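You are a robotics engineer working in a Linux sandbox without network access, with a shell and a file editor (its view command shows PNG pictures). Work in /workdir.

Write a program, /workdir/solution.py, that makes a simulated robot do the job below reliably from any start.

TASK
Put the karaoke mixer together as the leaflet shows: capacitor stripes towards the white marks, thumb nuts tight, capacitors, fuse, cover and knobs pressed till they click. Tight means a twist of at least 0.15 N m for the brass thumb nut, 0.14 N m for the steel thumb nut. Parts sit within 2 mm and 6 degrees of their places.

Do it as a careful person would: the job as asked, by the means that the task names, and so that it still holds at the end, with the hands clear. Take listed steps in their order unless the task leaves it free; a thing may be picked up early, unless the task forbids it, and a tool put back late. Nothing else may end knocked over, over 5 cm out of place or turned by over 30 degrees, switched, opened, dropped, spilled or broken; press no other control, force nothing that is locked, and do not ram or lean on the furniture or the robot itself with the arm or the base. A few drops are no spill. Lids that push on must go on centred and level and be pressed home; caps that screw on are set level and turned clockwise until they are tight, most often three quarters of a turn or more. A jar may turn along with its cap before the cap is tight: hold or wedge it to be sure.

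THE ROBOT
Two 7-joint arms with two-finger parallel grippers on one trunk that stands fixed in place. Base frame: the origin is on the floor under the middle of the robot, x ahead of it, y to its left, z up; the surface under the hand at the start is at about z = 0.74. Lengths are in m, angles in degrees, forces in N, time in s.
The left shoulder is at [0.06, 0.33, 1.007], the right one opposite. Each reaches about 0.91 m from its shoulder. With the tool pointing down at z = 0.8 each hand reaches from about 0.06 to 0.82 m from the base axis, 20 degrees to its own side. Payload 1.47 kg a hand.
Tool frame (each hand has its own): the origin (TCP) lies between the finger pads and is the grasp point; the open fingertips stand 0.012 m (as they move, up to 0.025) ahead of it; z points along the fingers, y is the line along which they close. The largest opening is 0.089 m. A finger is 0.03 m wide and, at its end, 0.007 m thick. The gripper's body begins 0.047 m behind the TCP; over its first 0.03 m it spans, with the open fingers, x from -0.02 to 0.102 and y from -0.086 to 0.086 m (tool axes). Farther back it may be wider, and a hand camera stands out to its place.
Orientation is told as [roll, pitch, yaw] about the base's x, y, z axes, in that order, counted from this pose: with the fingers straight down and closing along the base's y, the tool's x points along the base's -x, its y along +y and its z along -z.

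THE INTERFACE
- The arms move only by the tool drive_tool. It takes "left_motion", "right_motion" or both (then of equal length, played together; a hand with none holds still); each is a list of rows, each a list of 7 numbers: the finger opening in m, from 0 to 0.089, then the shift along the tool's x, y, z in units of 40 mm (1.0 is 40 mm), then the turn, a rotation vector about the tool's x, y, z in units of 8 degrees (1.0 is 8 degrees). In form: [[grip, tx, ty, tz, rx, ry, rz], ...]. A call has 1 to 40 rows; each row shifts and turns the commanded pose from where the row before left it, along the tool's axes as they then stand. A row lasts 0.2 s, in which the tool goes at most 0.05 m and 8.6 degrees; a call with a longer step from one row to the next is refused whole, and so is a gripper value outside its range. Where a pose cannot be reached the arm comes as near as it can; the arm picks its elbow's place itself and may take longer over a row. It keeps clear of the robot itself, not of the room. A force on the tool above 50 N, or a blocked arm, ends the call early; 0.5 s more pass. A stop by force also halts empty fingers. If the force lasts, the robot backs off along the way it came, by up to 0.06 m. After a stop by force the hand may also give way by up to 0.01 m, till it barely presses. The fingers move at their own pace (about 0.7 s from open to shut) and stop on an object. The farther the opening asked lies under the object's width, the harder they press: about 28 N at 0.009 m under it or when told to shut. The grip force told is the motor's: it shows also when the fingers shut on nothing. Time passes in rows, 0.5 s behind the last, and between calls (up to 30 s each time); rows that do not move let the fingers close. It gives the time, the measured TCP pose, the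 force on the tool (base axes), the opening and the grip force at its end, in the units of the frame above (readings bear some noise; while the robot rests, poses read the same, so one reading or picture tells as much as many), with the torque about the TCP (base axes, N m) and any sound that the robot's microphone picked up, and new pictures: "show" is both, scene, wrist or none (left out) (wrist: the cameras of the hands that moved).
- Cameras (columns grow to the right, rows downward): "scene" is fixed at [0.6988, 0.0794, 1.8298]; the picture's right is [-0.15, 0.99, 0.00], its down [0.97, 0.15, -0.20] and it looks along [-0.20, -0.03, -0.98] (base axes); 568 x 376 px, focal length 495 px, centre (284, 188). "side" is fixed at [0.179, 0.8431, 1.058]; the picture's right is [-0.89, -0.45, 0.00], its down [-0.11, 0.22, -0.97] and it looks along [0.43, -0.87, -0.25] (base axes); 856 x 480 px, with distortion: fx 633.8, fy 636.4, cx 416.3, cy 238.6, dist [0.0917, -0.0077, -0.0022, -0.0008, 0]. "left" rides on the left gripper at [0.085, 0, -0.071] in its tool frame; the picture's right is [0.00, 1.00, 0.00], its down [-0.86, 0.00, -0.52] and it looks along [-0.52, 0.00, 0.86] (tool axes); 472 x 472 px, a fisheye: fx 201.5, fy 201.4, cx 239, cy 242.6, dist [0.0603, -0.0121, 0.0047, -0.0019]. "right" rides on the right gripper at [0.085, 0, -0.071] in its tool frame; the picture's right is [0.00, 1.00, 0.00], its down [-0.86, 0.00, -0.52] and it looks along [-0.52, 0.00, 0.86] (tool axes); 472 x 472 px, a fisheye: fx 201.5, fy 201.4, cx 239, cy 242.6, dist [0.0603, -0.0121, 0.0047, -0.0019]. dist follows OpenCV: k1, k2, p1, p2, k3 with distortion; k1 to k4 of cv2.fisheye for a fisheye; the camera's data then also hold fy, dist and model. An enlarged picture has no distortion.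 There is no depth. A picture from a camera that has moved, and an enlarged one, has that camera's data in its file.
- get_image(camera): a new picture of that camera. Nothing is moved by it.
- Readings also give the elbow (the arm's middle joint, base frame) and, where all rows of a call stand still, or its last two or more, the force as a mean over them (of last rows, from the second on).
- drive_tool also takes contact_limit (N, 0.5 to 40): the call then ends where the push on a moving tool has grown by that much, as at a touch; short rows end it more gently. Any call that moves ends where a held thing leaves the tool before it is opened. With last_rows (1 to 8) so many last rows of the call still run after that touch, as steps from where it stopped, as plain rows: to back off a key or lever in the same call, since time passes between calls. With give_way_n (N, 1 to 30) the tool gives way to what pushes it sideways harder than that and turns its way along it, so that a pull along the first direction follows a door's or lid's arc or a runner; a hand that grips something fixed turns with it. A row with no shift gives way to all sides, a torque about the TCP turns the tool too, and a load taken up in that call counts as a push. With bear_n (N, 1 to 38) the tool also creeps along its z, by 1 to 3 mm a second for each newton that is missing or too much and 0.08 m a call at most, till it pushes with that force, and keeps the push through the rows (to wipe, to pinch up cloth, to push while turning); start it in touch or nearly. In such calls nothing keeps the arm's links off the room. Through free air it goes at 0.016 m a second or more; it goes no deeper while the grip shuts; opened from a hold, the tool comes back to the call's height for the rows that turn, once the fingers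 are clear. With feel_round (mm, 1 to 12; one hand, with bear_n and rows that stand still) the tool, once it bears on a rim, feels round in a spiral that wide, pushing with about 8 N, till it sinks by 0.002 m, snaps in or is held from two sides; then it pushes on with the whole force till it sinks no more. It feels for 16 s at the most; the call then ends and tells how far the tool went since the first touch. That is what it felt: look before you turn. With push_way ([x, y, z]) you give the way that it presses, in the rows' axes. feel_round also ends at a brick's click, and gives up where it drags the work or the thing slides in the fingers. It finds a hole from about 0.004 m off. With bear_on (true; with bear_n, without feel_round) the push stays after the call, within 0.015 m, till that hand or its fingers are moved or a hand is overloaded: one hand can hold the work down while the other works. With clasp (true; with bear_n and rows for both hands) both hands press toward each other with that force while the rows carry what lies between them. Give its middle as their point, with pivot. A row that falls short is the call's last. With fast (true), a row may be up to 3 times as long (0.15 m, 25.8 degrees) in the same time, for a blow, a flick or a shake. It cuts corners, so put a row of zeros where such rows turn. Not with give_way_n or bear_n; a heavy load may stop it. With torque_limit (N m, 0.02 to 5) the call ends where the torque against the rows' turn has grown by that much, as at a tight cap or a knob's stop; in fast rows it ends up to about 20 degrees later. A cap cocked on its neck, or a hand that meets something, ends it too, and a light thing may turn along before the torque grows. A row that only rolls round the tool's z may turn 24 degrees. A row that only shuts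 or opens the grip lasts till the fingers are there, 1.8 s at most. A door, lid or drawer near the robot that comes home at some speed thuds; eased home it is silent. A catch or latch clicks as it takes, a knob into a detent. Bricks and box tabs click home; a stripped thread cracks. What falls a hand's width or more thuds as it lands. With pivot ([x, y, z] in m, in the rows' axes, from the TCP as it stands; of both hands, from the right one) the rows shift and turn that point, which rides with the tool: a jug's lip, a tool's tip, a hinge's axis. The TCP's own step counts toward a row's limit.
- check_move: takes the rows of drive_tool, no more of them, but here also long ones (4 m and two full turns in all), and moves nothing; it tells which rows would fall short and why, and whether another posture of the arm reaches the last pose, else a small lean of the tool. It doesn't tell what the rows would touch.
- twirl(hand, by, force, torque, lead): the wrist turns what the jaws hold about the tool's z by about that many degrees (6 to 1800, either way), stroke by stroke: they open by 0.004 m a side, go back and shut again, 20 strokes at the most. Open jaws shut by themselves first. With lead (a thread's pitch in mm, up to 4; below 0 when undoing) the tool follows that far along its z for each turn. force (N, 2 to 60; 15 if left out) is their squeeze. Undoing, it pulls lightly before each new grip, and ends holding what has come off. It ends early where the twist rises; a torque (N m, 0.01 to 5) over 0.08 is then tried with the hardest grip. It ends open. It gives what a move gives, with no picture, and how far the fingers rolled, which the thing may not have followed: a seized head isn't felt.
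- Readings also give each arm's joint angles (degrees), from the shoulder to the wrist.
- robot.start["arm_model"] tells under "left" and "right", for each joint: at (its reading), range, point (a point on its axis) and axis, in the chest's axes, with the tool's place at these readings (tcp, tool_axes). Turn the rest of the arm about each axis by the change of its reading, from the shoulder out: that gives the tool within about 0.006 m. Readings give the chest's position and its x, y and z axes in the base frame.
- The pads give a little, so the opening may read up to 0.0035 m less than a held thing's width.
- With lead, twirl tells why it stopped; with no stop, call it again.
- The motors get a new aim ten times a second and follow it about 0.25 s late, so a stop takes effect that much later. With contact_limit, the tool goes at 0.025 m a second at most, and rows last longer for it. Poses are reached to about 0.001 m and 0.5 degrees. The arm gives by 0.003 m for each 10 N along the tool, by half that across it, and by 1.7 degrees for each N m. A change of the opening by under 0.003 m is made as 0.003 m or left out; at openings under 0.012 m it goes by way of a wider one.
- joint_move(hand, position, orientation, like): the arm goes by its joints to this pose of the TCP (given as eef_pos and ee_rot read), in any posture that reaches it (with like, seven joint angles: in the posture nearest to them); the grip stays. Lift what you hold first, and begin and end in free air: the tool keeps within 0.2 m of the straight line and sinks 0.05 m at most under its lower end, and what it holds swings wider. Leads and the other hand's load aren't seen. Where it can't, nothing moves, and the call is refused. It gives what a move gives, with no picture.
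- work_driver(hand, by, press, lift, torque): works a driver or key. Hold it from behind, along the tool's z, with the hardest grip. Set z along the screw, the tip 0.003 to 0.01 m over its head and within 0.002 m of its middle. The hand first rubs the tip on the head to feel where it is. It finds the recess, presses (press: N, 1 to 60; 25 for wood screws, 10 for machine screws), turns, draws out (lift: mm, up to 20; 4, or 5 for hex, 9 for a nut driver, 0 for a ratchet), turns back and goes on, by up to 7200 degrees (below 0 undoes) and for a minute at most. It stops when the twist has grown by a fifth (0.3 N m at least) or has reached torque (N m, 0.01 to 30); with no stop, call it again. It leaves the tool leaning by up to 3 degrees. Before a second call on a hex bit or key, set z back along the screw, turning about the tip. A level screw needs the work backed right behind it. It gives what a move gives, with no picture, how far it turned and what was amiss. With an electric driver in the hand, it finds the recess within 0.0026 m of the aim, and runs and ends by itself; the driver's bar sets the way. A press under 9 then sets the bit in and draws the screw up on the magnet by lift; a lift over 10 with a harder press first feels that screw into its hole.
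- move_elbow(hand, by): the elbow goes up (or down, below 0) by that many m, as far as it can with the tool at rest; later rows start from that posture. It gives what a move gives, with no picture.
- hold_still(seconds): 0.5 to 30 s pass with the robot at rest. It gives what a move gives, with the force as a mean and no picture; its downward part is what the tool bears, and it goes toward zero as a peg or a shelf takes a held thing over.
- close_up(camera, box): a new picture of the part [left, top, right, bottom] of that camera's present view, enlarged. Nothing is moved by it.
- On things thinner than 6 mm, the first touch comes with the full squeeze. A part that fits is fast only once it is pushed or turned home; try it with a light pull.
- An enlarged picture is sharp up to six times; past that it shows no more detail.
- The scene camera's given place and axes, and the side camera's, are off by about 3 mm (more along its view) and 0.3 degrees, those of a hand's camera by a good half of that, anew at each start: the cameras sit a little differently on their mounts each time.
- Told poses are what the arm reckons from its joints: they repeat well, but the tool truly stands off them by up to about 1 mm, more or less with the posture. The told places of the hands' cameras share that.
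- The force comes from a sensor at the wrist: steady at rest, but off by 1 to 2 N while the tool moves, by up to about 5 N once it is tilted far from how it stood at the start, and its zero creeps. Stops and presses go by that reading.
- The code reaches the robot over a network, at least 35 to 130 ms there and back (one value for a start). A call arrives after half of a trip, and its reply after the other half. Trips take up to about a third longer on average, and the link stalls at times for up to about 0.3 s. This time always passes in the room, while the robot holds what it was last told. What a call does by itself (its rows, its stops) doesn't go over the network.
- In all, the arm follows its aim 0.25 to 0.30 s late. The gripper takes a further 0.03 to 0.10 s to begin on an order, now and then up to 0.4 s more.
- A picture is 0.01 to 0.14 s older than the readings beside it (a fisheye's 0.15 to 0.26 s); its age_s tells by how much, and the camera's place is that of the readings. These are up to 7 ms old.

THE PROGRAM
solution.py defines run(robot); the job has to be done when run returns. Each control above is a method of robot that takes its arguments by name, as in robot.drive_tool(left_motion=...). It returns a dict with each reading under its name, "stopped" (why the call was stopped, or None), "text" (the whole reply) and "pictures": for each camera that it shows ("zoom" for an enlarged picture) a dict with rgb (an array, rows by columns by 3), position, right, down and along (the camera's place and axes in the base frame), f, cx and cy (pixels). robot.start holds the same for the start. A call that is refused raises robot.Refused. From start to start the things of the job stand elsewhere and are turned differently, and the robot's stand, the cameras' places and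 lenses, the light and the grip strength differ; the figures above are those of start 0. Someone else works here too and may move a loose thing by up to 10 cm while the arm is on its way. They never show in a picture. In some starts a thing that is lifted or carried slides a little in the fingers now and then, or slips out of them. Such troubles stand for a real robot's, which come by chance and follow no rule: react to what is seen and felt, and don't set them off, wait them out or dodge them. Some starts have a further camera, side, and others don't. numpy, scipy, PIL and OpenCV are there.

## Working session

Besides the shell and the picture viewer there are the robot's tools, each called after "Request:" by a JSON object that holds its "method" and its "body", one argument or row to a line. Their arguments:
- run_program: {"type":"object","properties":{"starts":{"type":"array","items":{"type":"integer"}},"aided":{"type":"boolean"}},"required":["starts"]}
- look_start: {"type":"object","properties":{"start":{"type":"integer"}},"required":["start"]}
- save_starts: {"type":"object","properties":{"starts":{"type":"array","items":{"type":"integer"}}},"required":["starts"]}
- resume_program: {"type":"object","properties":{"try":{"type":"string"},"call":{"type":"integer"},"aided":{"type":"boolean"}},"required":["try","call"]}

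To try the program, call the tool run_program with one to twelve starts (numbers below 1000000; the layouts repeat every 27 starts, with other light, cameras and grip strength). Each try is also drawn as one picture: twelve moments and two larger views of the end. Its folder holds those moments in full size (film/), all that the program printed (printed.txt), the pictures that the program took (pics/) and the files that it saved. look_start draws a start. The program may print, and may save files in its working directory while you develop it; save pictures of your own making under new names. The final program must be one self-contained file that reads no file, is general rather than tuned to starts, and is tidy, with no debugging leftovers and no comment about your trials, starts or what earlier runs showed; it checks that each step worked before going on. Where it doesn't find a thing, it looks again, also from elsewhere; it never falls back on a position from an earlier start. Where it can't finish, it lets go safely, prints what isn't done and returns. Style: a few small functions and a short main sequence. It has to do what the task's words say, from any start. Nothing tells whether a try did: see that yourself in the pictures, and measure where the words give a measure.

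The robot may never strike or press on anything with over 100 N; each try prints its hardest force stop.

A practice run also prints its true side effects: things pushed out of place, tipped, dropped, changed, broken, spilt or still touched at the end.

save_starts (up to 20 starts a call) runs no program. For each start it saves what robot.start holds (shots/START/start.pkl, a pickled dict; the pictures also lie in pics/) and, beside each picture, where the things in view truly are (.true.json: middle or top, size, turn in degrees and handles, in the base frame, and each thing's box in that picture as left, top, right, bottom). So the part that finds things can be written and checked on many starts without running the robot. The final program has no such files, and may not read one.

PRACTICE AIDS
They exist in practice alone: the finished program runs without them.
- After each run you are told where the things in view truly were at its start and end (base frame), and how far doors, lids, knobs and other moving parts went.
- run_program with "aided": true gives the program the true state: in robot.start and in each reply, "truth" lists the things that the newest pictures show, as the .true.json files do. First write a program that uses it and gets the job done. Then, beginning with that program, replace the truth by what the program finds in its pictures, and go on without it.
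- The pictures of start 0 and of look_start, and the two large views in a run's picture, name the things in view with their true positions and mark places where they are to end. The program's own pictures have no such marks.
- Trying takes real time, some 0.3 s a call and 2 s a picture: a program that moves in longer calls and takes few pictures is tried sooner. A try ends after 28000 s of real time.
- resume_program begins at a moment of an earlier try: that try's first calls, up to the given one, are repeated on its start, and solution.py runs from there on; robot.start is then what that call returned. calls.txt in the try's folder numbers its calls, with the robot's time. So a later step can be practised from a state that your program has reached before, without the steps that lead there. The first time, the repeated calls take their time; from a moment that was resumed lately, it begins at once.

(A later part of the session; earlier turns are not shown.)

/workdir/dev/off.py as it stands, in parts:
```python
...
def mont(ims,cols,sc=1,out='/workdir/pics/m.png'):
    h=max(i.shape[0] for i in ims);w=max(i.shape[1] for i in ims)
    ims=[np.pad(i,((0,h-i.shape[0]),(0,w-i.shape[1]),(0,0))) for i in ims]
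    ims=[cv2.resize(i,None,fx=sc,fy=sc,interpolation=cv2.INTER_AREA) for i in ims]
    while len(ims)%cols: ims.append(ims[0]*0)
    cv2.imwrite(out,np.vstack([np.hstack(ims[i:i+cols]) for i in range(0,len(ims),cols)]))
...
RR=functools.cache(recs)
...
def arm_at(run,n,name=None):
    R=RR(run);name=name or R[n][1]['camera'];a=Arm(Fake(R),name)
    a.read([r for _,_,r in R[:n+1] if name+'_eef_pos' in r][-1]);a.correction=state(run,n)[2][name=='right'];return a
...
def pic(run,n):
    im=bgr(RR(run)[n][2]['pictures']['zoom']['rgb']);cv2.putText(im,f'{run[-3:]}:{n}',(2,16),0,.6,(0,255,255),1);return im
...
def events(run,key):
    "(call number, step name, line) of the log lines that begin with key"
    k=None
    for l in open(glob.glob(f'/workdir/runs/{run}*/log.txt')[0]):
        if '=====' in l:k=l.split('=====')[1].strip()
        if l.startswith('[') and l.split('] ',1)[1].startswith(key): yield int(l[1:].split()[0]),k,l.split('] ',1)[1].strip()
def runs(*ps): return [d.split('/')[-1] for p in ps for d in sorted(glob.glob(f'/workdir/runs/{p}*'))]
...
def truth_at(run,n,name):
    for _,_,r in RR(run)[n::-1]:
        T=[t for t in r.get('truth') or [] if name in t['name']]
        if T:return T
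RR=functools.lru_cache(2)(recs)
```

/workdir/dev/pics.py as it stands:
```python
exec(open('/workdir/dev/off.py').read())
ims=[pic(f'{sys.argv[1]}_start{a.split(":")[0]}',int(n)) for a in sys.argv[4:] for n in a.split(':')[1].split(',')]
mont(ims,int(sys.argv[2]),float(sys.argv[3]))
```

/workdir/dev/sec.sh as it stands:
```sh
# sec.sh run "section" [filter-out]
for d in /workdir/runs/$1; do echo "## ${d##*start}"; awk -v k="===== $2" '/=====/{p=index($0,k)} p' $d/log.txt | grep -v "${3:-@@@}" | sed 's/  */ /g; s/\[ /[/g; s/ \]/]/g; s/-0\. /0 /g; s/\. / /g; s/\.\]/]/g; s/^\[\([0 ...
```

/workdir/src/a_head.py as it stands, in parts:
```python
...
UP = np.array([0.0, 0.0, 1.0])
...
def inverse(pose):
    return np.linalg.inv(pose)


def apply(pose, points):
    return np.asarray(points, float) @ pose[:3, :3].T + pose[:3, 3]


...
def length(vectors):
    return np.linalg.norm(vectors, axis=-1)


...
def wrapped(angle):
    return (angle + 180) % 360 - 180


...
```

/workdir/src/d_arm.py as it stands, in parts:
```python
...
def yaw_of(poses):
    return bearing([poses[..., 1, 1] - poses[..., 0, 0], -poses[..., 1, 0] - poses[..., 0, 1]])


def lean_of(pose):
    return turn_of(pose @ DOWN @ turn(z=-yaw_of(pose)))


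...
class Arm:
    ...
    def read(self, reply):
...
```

View /workdir/pics/m.png

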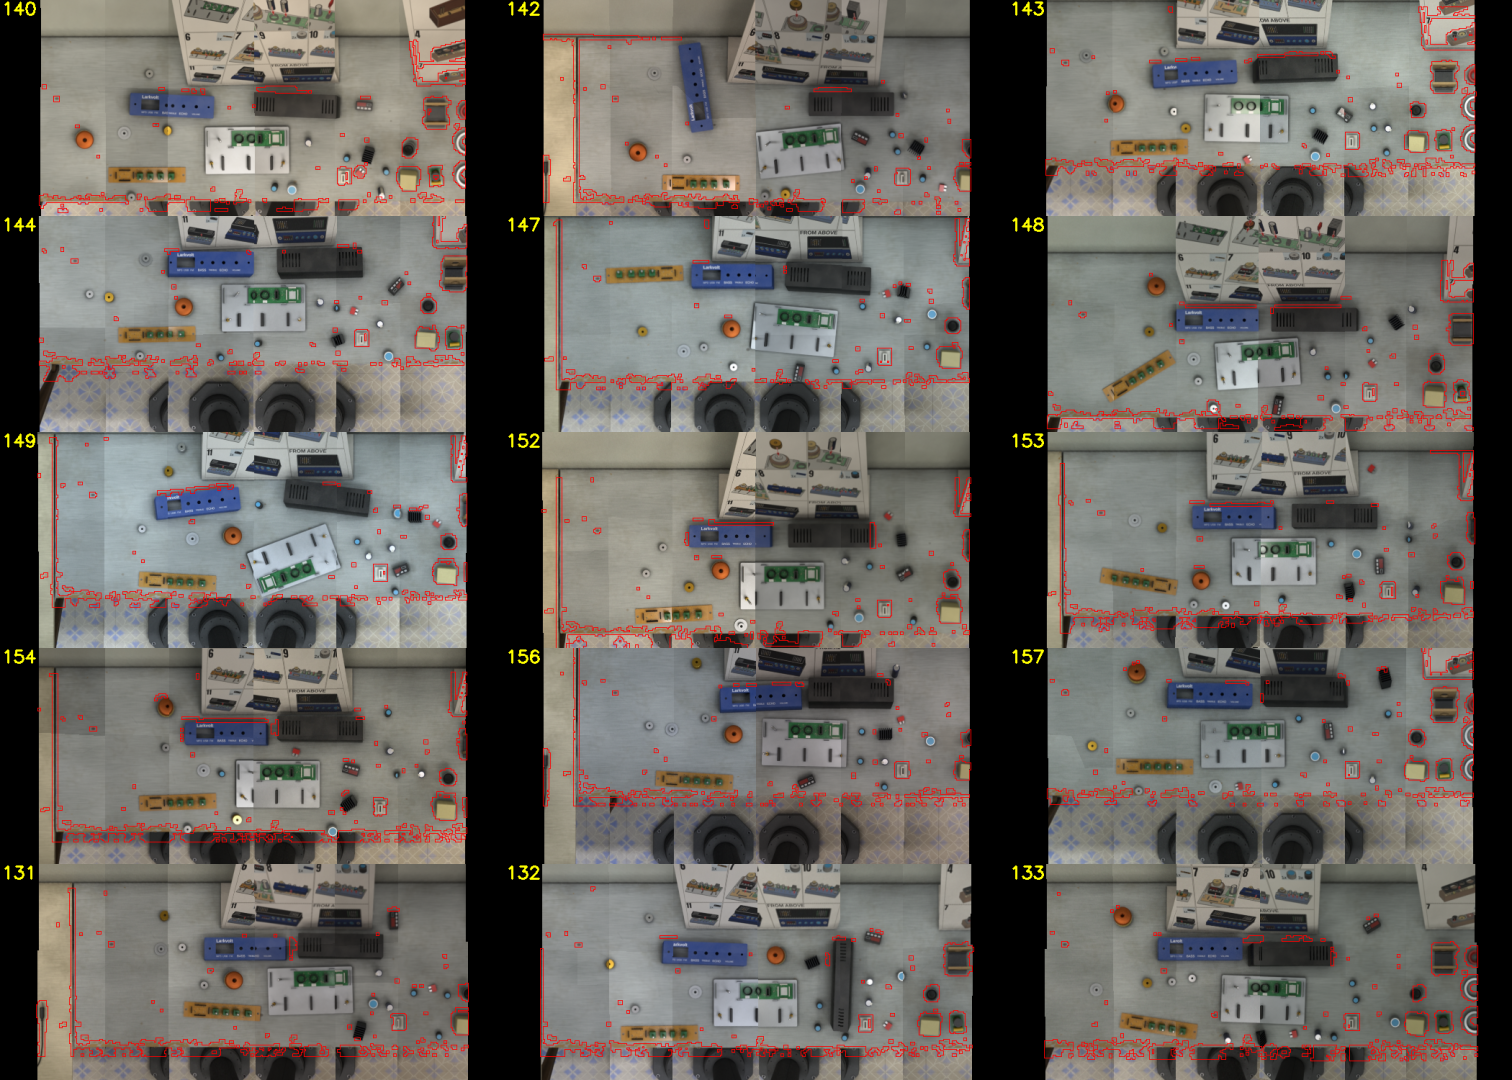

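```bash
cd /workdir && sh dev/sec.sh '021_start149' "fuse" "elbow\|at pick\|before\|eased" | head -40; cat > /tmp/a.py <<'X'
exec(open('/workdir/dev/off.py').read())
run='021_start149'
for n,k,l in events(run,'in hand'):
  if k=='fuse':
    for i in(n-6,n-5,n-4,n-3):
        a=arm_at(run,i,'right');t=truth_at(run,i,'fuse')[0];print(i,apply(inverse(a.pose),np.multiply(t['centre'],1e3)),t.get('yaw'),t.get('tilt'),a.width,lean_of(a.pose).round(),yaw_of(a.pose).round())
X
python3 /tmp/a.py; python3 dev/pics.py 021 3 0.8 149:230,246,262
```

```text
## 149
185 ===== fuse 
185 plan right 36.2 [660 0 742.8] yaw 55 -180 lean [-3.3 2.3] 29
188 inspect fuse 0.93 [0 0.2 -0] -0.8
188 plan right 35.2 [660 0 742.8] yaw 55 -180 lean [-3.3 2.3] 29
191 gripped 20.0 20.0
195 lowered [-0.2 0.3 9.9]
197 plan right 11.0 direct yaw -90 -70 lean [64 -0] 28
200 inspect fuse 0.89 [-1.5 0.9 -0] 0.5
200 plan right 10.0 direct yaw -90 -70 lean [64 0.5] 28
203 gripped 18.8 19
209 in hand 0 [0.2 0 0] [0 0 0] 0.6 18.8
209 mixer 0.6 [0.7 -0.6 0] 0.1
211 lowered [0.3 -0.1 6.5]
212 > drive_tool heard: snap
212 bore 26 {} [542.8 -69.3 785] [-4.1, -3.4, 27.1]
213 SUNK 1 [0.6 -0.4 -0.2]
219 mixer 0.65 [-0.2 0 -0] -0.1
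219 CHECK fuse 0 [0 -0.1 -0.1] [0 0 0.3] 0.62
203 [-10.12  -0.69  28.9 ] -170.0 90 18.8 [64.  0. -0.] -90.0
204 [-10.57  -0.77  29.35] -168.0 90 18.8 [64.  0.  0.] -90.0
205 [-9.9  -0.25 29.42] -165.0 90 18.8 [64.  0.  0.] -90.0
206 [-9.43 -0.71 29.11] -70.0 0 18.8 [-24.  -9.  -0.] -70.0Traceback (most recent call last):
  File "/workdir/dev/pics.py", line 2, in <module>
    ims=[pic(f'{sys.argv[1]}_start{a.split(":")[0]}',int(n)) for a in sys.argv[4:] for n in a.split(':')[1].split(',')]
         ~~~^^^^^^^^^^^^^^^^^^^^^^^^^^^^^^^^^^^^^^^^^^^^^^^^
  File "<string>", line 72, in pic
KeyError: 'zoom'
```

View /workdir/pics/m.png

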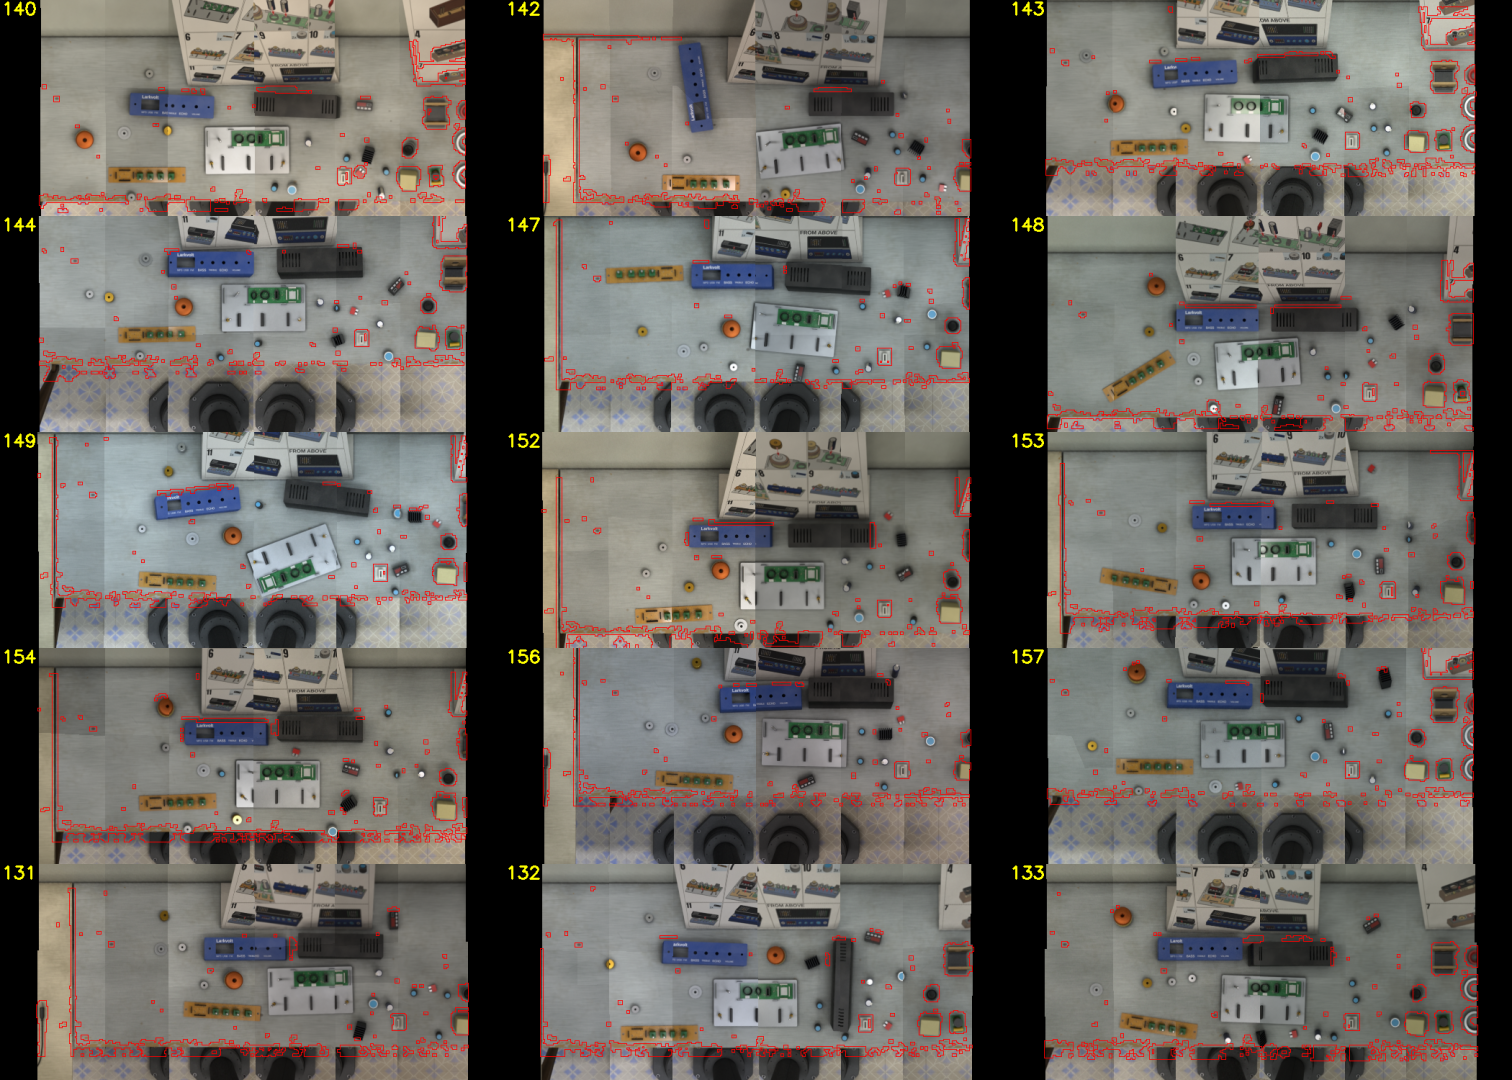

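```bash
cd /workdir && sh dev/sec.sh '021_start149' "heat" "elbow\|at pick\|before\|eased\|plan" | head -24; grep -h "plan" runs/021_start149/log.txt | awk -F'[[ ]' '($2>=219&&$2<=262)'; cat > /tmp/a.py <<'X'
exec(open('/workdir/dev/off.py').read())
run='021_start149';ims=[]
for n,k,l in events(run,'in hand'):
  if k=='heat sink':
    for i in(n-5,n-3):
        a=arm_at(run,i,'right');t=truth_at(run,i,'heat')[0];print(i,apply(inverse(a.pose),np.multiply(t['centre'],1e3)),t.get('yaw'),t.get('tilt'),a.width,lean_of(a.pose).round(),yaw_of(a.pose).round())
    ims.append(pic(run,n-1))
mont(ims,3,.8)
X
python3 /tmp/a.py
```

```text
## 149
219 ===== heat sink 
222 inspect heat sink 0.73 [0.8 -0.6 0] -0.3
225 gripped 34.0 34
231 in hand 0 [6.8 0 -0] [0 0 -0] 0.46 34.0
231 SETBACK it has slid in the fingers
234 lowered [1 0.9 13]
236 ===== heat sink 
239 inspect heat sink 0.76 [1 1.2 0] 0.3
242 gripped 34.0 34
247 in hand 0 [-3.5 0 0] [0 0 -0] 0.44 34.0
247 SETBACK it has slid in the fingers
251 lowered [0.3 0 10.3]
253 ===== heat sink 
256 inspect heat sink 0.85 [-0.5 0.4 0] 0.2
259 gripped 26.0 26
264 in hand 0 [-0.4 0 -0] [0 0 -0] 0.65 26.0
264 mixer 0.56 [-0.3 0.5 0] 0.0
266 lowered [0.1 0.7 0.1]
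266 SUNK 0 [0.1 0.7 0.1]
272 mixer 0.6 [0 -0.1 0] 0.0
272 CHECK heat sink 0 [-0.5 0.1 0.3] [-0.2 -0.2 0.5] 0.8
[219 528] plan right 8.6 direct yaw -180 -70 lean [-0.  0.] 43
[222 534] plan right 9.6 direct yaw -180 -70 lean [-0. -0.] 43
[236 558] plan right 2.0 direct yaw -150 110 lean [ 2.  -3.5] 43
[239 560] plan right 2.1 direct yaw -150 110 lean [ 2.  -3.5] 43
[253 584] plan right 4.9 direct yaw 120 -160 lean [0. 0.] 35
[256 589] plan right 3.8 direct yaw 120 -160 lean [0. 0.] 35
226 [-0.23 -1.18 22.2 ] -180.0 0 34.0 [-0. -0. -0.] -180.0
228 [ 0.96 -0.38 24.6 ] -70.0 0 34.0 [ 0. -0.  0.] -70.0
242 [ 0.73 -0.71 21.91] -149.0 0 34.0 [ 2. -3. -0.] -149.0
244 [ 0.01 -0.01 21.36] 110.0 0 34.0 [-4. -2. -0.] 110.0
259 [ 0.16  0.16 21.8 ] -150.0 0 26.0 [-0. -0. -0.] 120.0
261 [ 1.05 -0.97 21.4 ] -70.0 1 26.0 [0. 0. 0.] -160.0
```

View /workdir/pics/m.png

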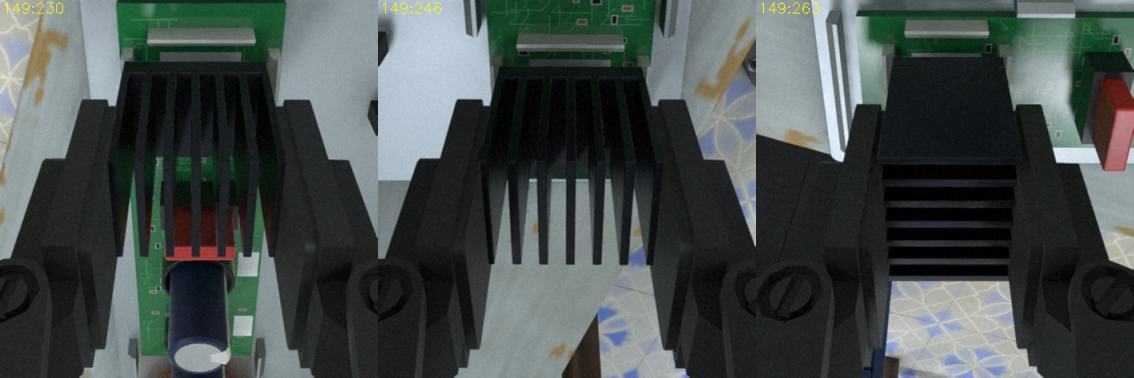

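```bash
cd /workdir && cat > dev/slides.py <<'X'
exec(open('/workdir/dev/off.py').read())
N=0
for run in runs(*sys.argv[1:]):
    R=RR(run);ih=[x for x,_,_ in events(run,'in hand')]
    for n,k,l in events(run,'gripped'):
        m=[x for x in ih if n<x<n+11]
        if not m or not k:continue
        h='left' if 'left_motion' in R[n][1] else 'right'
        def rel(n):
            a=arm_at(run,n,h);T=truth_at(run,n,'');p=apply(a.pose,20*UP)
            t=min((t for t in T if 'chassis' not in t['name']),key=lambda t:length(np.multiply(t['centre'],1e3)-p));return np.r_[apply(inverse(a.pose),np.multiply(t['centre'],1e3)),wrapped(t.get('yaw',0)-yaw_of(a.pose)),t.get('tilt',0),a.width]
        d=rel(m[0])-rel(n);d[3]=wrapped(d[3]);N+=1
        if k=='fuse':d[3]=0;d[4]+=90
        if length(d[:3])>1.9 or abs(d[3])>2.5 or abs(d[4])>2:print(run[-3:],n,k,d.round(1),[l for x,_,l in events(run,'in hand') if x==m[0]][0][10:50])
print(N)
X
python3 dev/slides.py 017 018 021 | sed 's/  */ /g'
```

```text
121 99 face plate [ 0.2 -0.8 -0.8 -0.4 11. 0. ] 0.1 3.7 -1.1] [-11.2 -0. -0.1] 0.84 
121 122 silver knob [-15.8 3.6 27.2 60.5 0. 0. ] 1.4 0. -0. ] [ 0. 0. -0.] 0.49 24.7
122 167 cover [102.9 102.2 54.6 -5.5 0. 0. ] 0.4 -1.8 -0.7] [ 3.5 -0. 0.1] 0.73 60.
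123 125 silver knob [ 7.9 6.6 38.5 28.2 0. 0. ] 0.1 0. -0. ] [ 0. -0. -0.] 0.48 24.4
124 163 cover [-71. 102. 75.4 -1.2 1. -0.3] 0.6 -2.4 -1.2] [ 4.7 0.2 -0.3] 0.67 59.
125 56 tone board [-0. -0.2 2.1 0.4 0. 0. ] 0.4 -0.2 1.7] [0.3 0.1 0.1] 0.64 15.9
125 104 face plate [ 0.2 -0.2 1.6 -0.3 12. 0. ] 0.3 3.5 -0.2] [-11.6 0.2 0.2] 0.84 
125 129 silver knob [93.9 60.9 28.1 -4.3 0. -0.5] 0.1 -0. 0. ] [ 0. 0. -0.] 0.42 24.4
126 165 cover [ -21.7 64.2 38.4 -152.8 0. 0. ] 0.9 -0.4 -1.2] [-0. 0.3 0. ] 0.72 58.
128 61 capacitor [-0.3 -0.6 2.1 -0.7 1. 0. ] 0.5 -0. 0. ] [-0. -0. -0.] 0.51 17.8
128 179 cover [-50.1 96.3 58.8 -8.6 1. 0. ] 0.5 -0.4 -1.4] [-0.3 -0.1 -0.3] 0.69 58.
131 308 face plate [-0.2 -0.4 0.3 -0.5 3. 0. ] .5 [-0.2 1.6 -0.3] [-2.2 0.2 -0.2] 0.8
131 398 silver knob [-62.3 52.8 52.5 -64.1 0. 0. ] .5 [-0.4 0. 0. ] [ 0. 0. -0.] 0.5 24
131 483 cover [ 19.3 105.7 51.4 -54.7 0. 0. ] 5 [ 2.2 -0.3 -1.8] [ 1.2 -0.4 0. ] 0.73
132 347 silver knob [-257.1 7.6 19.2 9.7 0. 0. ] .0 [-0.7 -0. 0. ] [-0. 0. 0.] 0.53 2
132 432 cover [ 16.8 179.7 44.3 -24.4 0. 0. ] 0 [ 1.6 -0.7 -1.5] [ 0.1 -0.2 0.1] 0.71
133 292 face plate [ 0.7 0.4 -0.1 -0.2 3. 0. ] 5 [ 0.2 1.5 -1. ] [-2.8 -0.4 0.1] 0.81
133 369 silver knob [ -94.7 -100.8 23.1 -125.4 0. 0. ] 5 [0.4 0. 0. ] [ 0. 0. -0.] 0.48 24.9
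133 454 cover [ 5.2 113. 51.9 -50.8 0. 0. ] .0 [ 0.5 0.3 -0.9] [ 0.3 0.1 -0.1] 0.6
134 267 face plate [-0.8 0.6 1. -0.5 3. 0. ] 0 [ 0.8 1.1 -1.4] [-1.5 0.4 -0.1] 0.77
134 357 silver knob [-123.8 -42.7 21.4 82.7 0. 0. ] .5 [-0.4 -0. 0. ] [-0. 0. 0.] 0.5 24
134 442 cover [-76.3 95.7 59.4 150.4 0. 0. ] 0 [ 0.7 -3.1 -0.9] [ 2.8 0.6 -0.2] 0.69
135 284 face plate [-0.1 0.4 0.2 -0.3 3. 0. ] 0 [-0.1 1.8 -1.3] [-2.2 0.1 -0.5] 0.83
135 374 silver knob [-13. -54.6 20.6 -85.5 0. 0. ] 0 [ 1.9 -0. -0. ] [-0. -0. -0.] 0.51 24
135 460 cover [-55.1 96.4 59.3 25.5 0. 0. ] 0 [ 2.7 0.2 -2.2] [-2. 0.2 -0.7] 0.67
136 136 capacitor [-2.1 0.3 -0.7 -0.9 0. 0. ] 0 [-0.2 0. 0. ] [ 0. -0. 0.] 0.57 18
136 158 capacitor [ 2.1 -2.3 -0.1 0. -1. 0. ] .5 [-1.7 0. -0. ] [-0. 0. 0.] 0.71 1
136 190 fuse [ 2.6 -0.1 0.4 0. 1. 0. ] .5 [-1.5 0. 0. ] [-0. -0. 0.] 0.65 1
136 278 face plate [-1.4 -0.3 1.9 -0.4 2. -1.2] 0 [ 0.6 -0.7 0.8] [ 2.4 -0.3 0.6] 0.81
136 339 steel thumb nut [ 0.8 0.7 -0.2 -13.7 0. -1.2] .0 [-1. 0. -0.] [ 0. -0. -0.] 0.71 18.4
136 367 silver knob [-104.5 48.6 51.8 -90.2 0. 0. ] 5 [0.6 0. 0. ] [0. 0. 0.] 0.39 24.5
136 464 cover [ 94. -98. 55.4 169. 0. 0. ] 5 [ 0.7 0. -1.2] [1.3 0.3 0.3] 0.68 59
137 213 tone board [ 0.1 2.2 0.2 -0.1 1. 0. ] 5 [ 0.3 0.3 -0.4] [ 0.3 -0.2 -0.1] 0.65
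137 288 face plate [-0.6 -0.9 -0.5 -0.8 3. 0. ] 5 [ 1.4 2.1 -1.8] [-2.1 0.5 -0.2] 0.8 
137 389 silver knob [-112.2 -32.2 51.2 -85.3 0. 0. ] .0 [-1.6 0. 0. ] [0. 0. 0.] 0.39 24.4
137 474 cover [ -42.9 116.6 47.3 -109.4 0. 0. ] .0 [ 0.5 0.4 -1.6] [ 0.7 0.5 -0.1] 0.7
138 419 silver knob [-146.2 193.9 20.7 -35. 0. 0. ] .0 [-0.8 0. -0. ] [ 0. -0. -0.] 0.58 2
138 440 black knob [ 0.3 -0.2 0. 3.7 0. 0. ] .5 [-1.5 -0. -0. ] [-0. -0. 0.] 0.45 1
138 505 cover [-38.6 119.6 44.7 71.4 0. 0. ] 5 [-0.1 -0.5 1.1] [ 0.1 -0. -0.1] 0.62
140 248 tone board [-0.3 0.2 4.3 0. 0. 0. ] [ 0.2 -0.4 3.7] [0.1 0.3 0.1] 0.65 15.9
140 347 steel thumb nut [ 0.9 0.3 0.8 -8.9 0. -0.4] [-0.1 -0. -0. ] [-0. -0. -0.] 0.68 19.2
140 375 silver knob [ 79.1 16.1 20.2 -112. 0. 0. ] [ 0.8 -0. -0. ] [-0. -0. 0.] 0.5 24.4
140 461 cover [-64.9 106.5 45. 58. 0. 0. ] [-0. 0.5 -1.2] [ 0.2 -0.1 0.3] 0.66 5
142 344 silver knob [-67.7 13.3 51.7 114.8 0. 0. ] [ 0.4 0. -0. ] [ 0. -0. 0.] 0.56 24.4
142 433 cover [-50.2 96. 44.8 156.7 0. 0. ] [ 0.5 -0.7 -1.7] [-0. 0.4 -0.1] 0.64 5
147 283 face plate [ 0.6 -0.2 -0.7 0.1 4. 0. ] [-0.2 2.3 -0.6] [-3.4 0.4 -0.3] 0.79 6
147 310 steel thumb nut [ 0.1 -0. 0.5 -4.9 0. -0.2] [ 0. 0. -0.] [0. 0. 0.] 0.59 18.5
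147 363 silver knob [-17.7 -85.3 20.1 75.6 0. 0. ] [-1.8 -0. 0. ] [-0. 0. 0.] 0.47 24.7
147 448 cover [-16.8 131.3 53.7 56.8 0. 0. ] [ 0. -1. -0.8] [ 0.7 0.4 -0. ] 0.65 5
148 102 brass thumb nut [ 0.5 0.1 0.9 -8.3 0. -1.2] [-0.2 -0. -0. ] [-0. -0. 0.] 0.78 22.9
148 260 face plate [ 0.2 0.6 0.7 -0.1 4. 0. ] [0. 1.7 0.3] [-3.7 0.1 -0.4] 0.82 60.3
148 371 silver knob [ 94.1 62.1 21.1 -109. 0. 0. ] [ 0.2 0. -0. ] [ 0. -0. -0.] 0.56 24.8
148 394 black knob [ -0.6 0. -0.6 -20.2 0. 0. ] [-0.3 -0. -0. ] [-0. -0. -0.] 0.64 16.6
148 458 cover [-76.6 97.9 52.6 -55.7 0. 0. ] [ 0.1 -1.1 -1.1] [1.2 0.1 0.1] 0.62 58.8
149 225 heat sink [0.7 0.1 3.1 0.2 0. 0. ] [ 6.8 -0. -0. ] [-0. -0. -0.] 0.46 34.0
149 360 steel thumb nut [-1.9 -0.4 0.5 0. 0. 0. ] [-1.6 0. -0. ] [ 0. -0. -0.] 0.5 18.3
152 144 capacitor [ -0.2 0. -0.4 -14.3 0. -0.4] [-1.3 0. 0. ] [-0. -0. -0.] 0.52 17.6
156 122 brass thumb nut [ 0.9 0.2 0.4 6.8 0. -0.4] [-0.1 0. 0. ] [0. 0. 0.] 0.63 24.3
156 181 capacitor [-0.2 1.2 0.5 -6.4 0. -0.4] [-0.7 0. 0. ] [-0. -0. 0.] 0.67 17.5
157 306 face plate [-0.7 0.3 0. -0.2 4. 0. ] [ 0.2 2.1 -0.1] [-3.9 0.1 -0.1] 0.8 60
157 406 silver knob [-82.7 84.4 51.8 -60.4 0. 0. ] [-1. 0. 0.] [ 0. 0. -0.] 0.46 24.7
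324
```

```bash
cd /workdir && cat > /tmp/a.py <<'X'
exec(open('/workdir/dev/off.py').read())
S=defaultdict(list)
for run in runs('017','018','021'):
    for n,k,l in events(run,'in hand'):
        x=float(l.split('[')[1].split()[0]);w=float(l.split()[-1])
        S[k+(str(round(w/8)) if 'heat' in k else '')].append(x)
for k,v in S.items():print(k,len(v),np.quantile(v,[0,.1,.25,.5,.75,.9,1]))
X
python3 /tmp/a.py
```

```text
tone board 18 [-0.9  -0.56 -0.05  0.2   0.3   0.33  0.6 ]
radio module 19 [-1.3  -0.9  -0.45  0.1   0.95  1.32  1.5 ]
face plate 18 [-0.4  -0.23 -0.1   0.1   0.55  0.89  1.4 ]
silver knob 16 [-1.8  -1.5  -0.85 -0.15  0.4   0.7   1.9 ]
black knob 48 [-2.8  -1.5  -0.8  -0.35  0.    0.59  1.8 ]
capacitor 46 [-2.8  -1.7  -0.97 -0.4   0.1   0.7   3.1 ]
fuse 23 [-1.8  -1.5  -1.4  -0.6  -0.15  0.2   0.9 ]
heat sink4 9 [-3.5  -2.7  -1.3  -0.3   0.5   1.92  6.8 ]
cover 16 [-0.4  -0.05  0.08  0.5   0.75  1.9   2.7 ]
heat sink3 12 [-1.7  -1.17 -0.68 -0.35 -0.1   0.08  0.2 ]
transformer 20 [-2.4  -1.91 -0.65 -0.3   0.12  0.3   0.6 ]
clamp disc 26 [-4.2  -3.55 -2.7   0.15  0.47  0.6   0.9 ]
brass thumb nut 18 [-1.   -0.43 -0.3  -0.05  0.15  0.39  1.4 ]
steel thumb nut 35 [-1.6 -1.  -0.7 -0.2  0.   0.4  1.3]
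```

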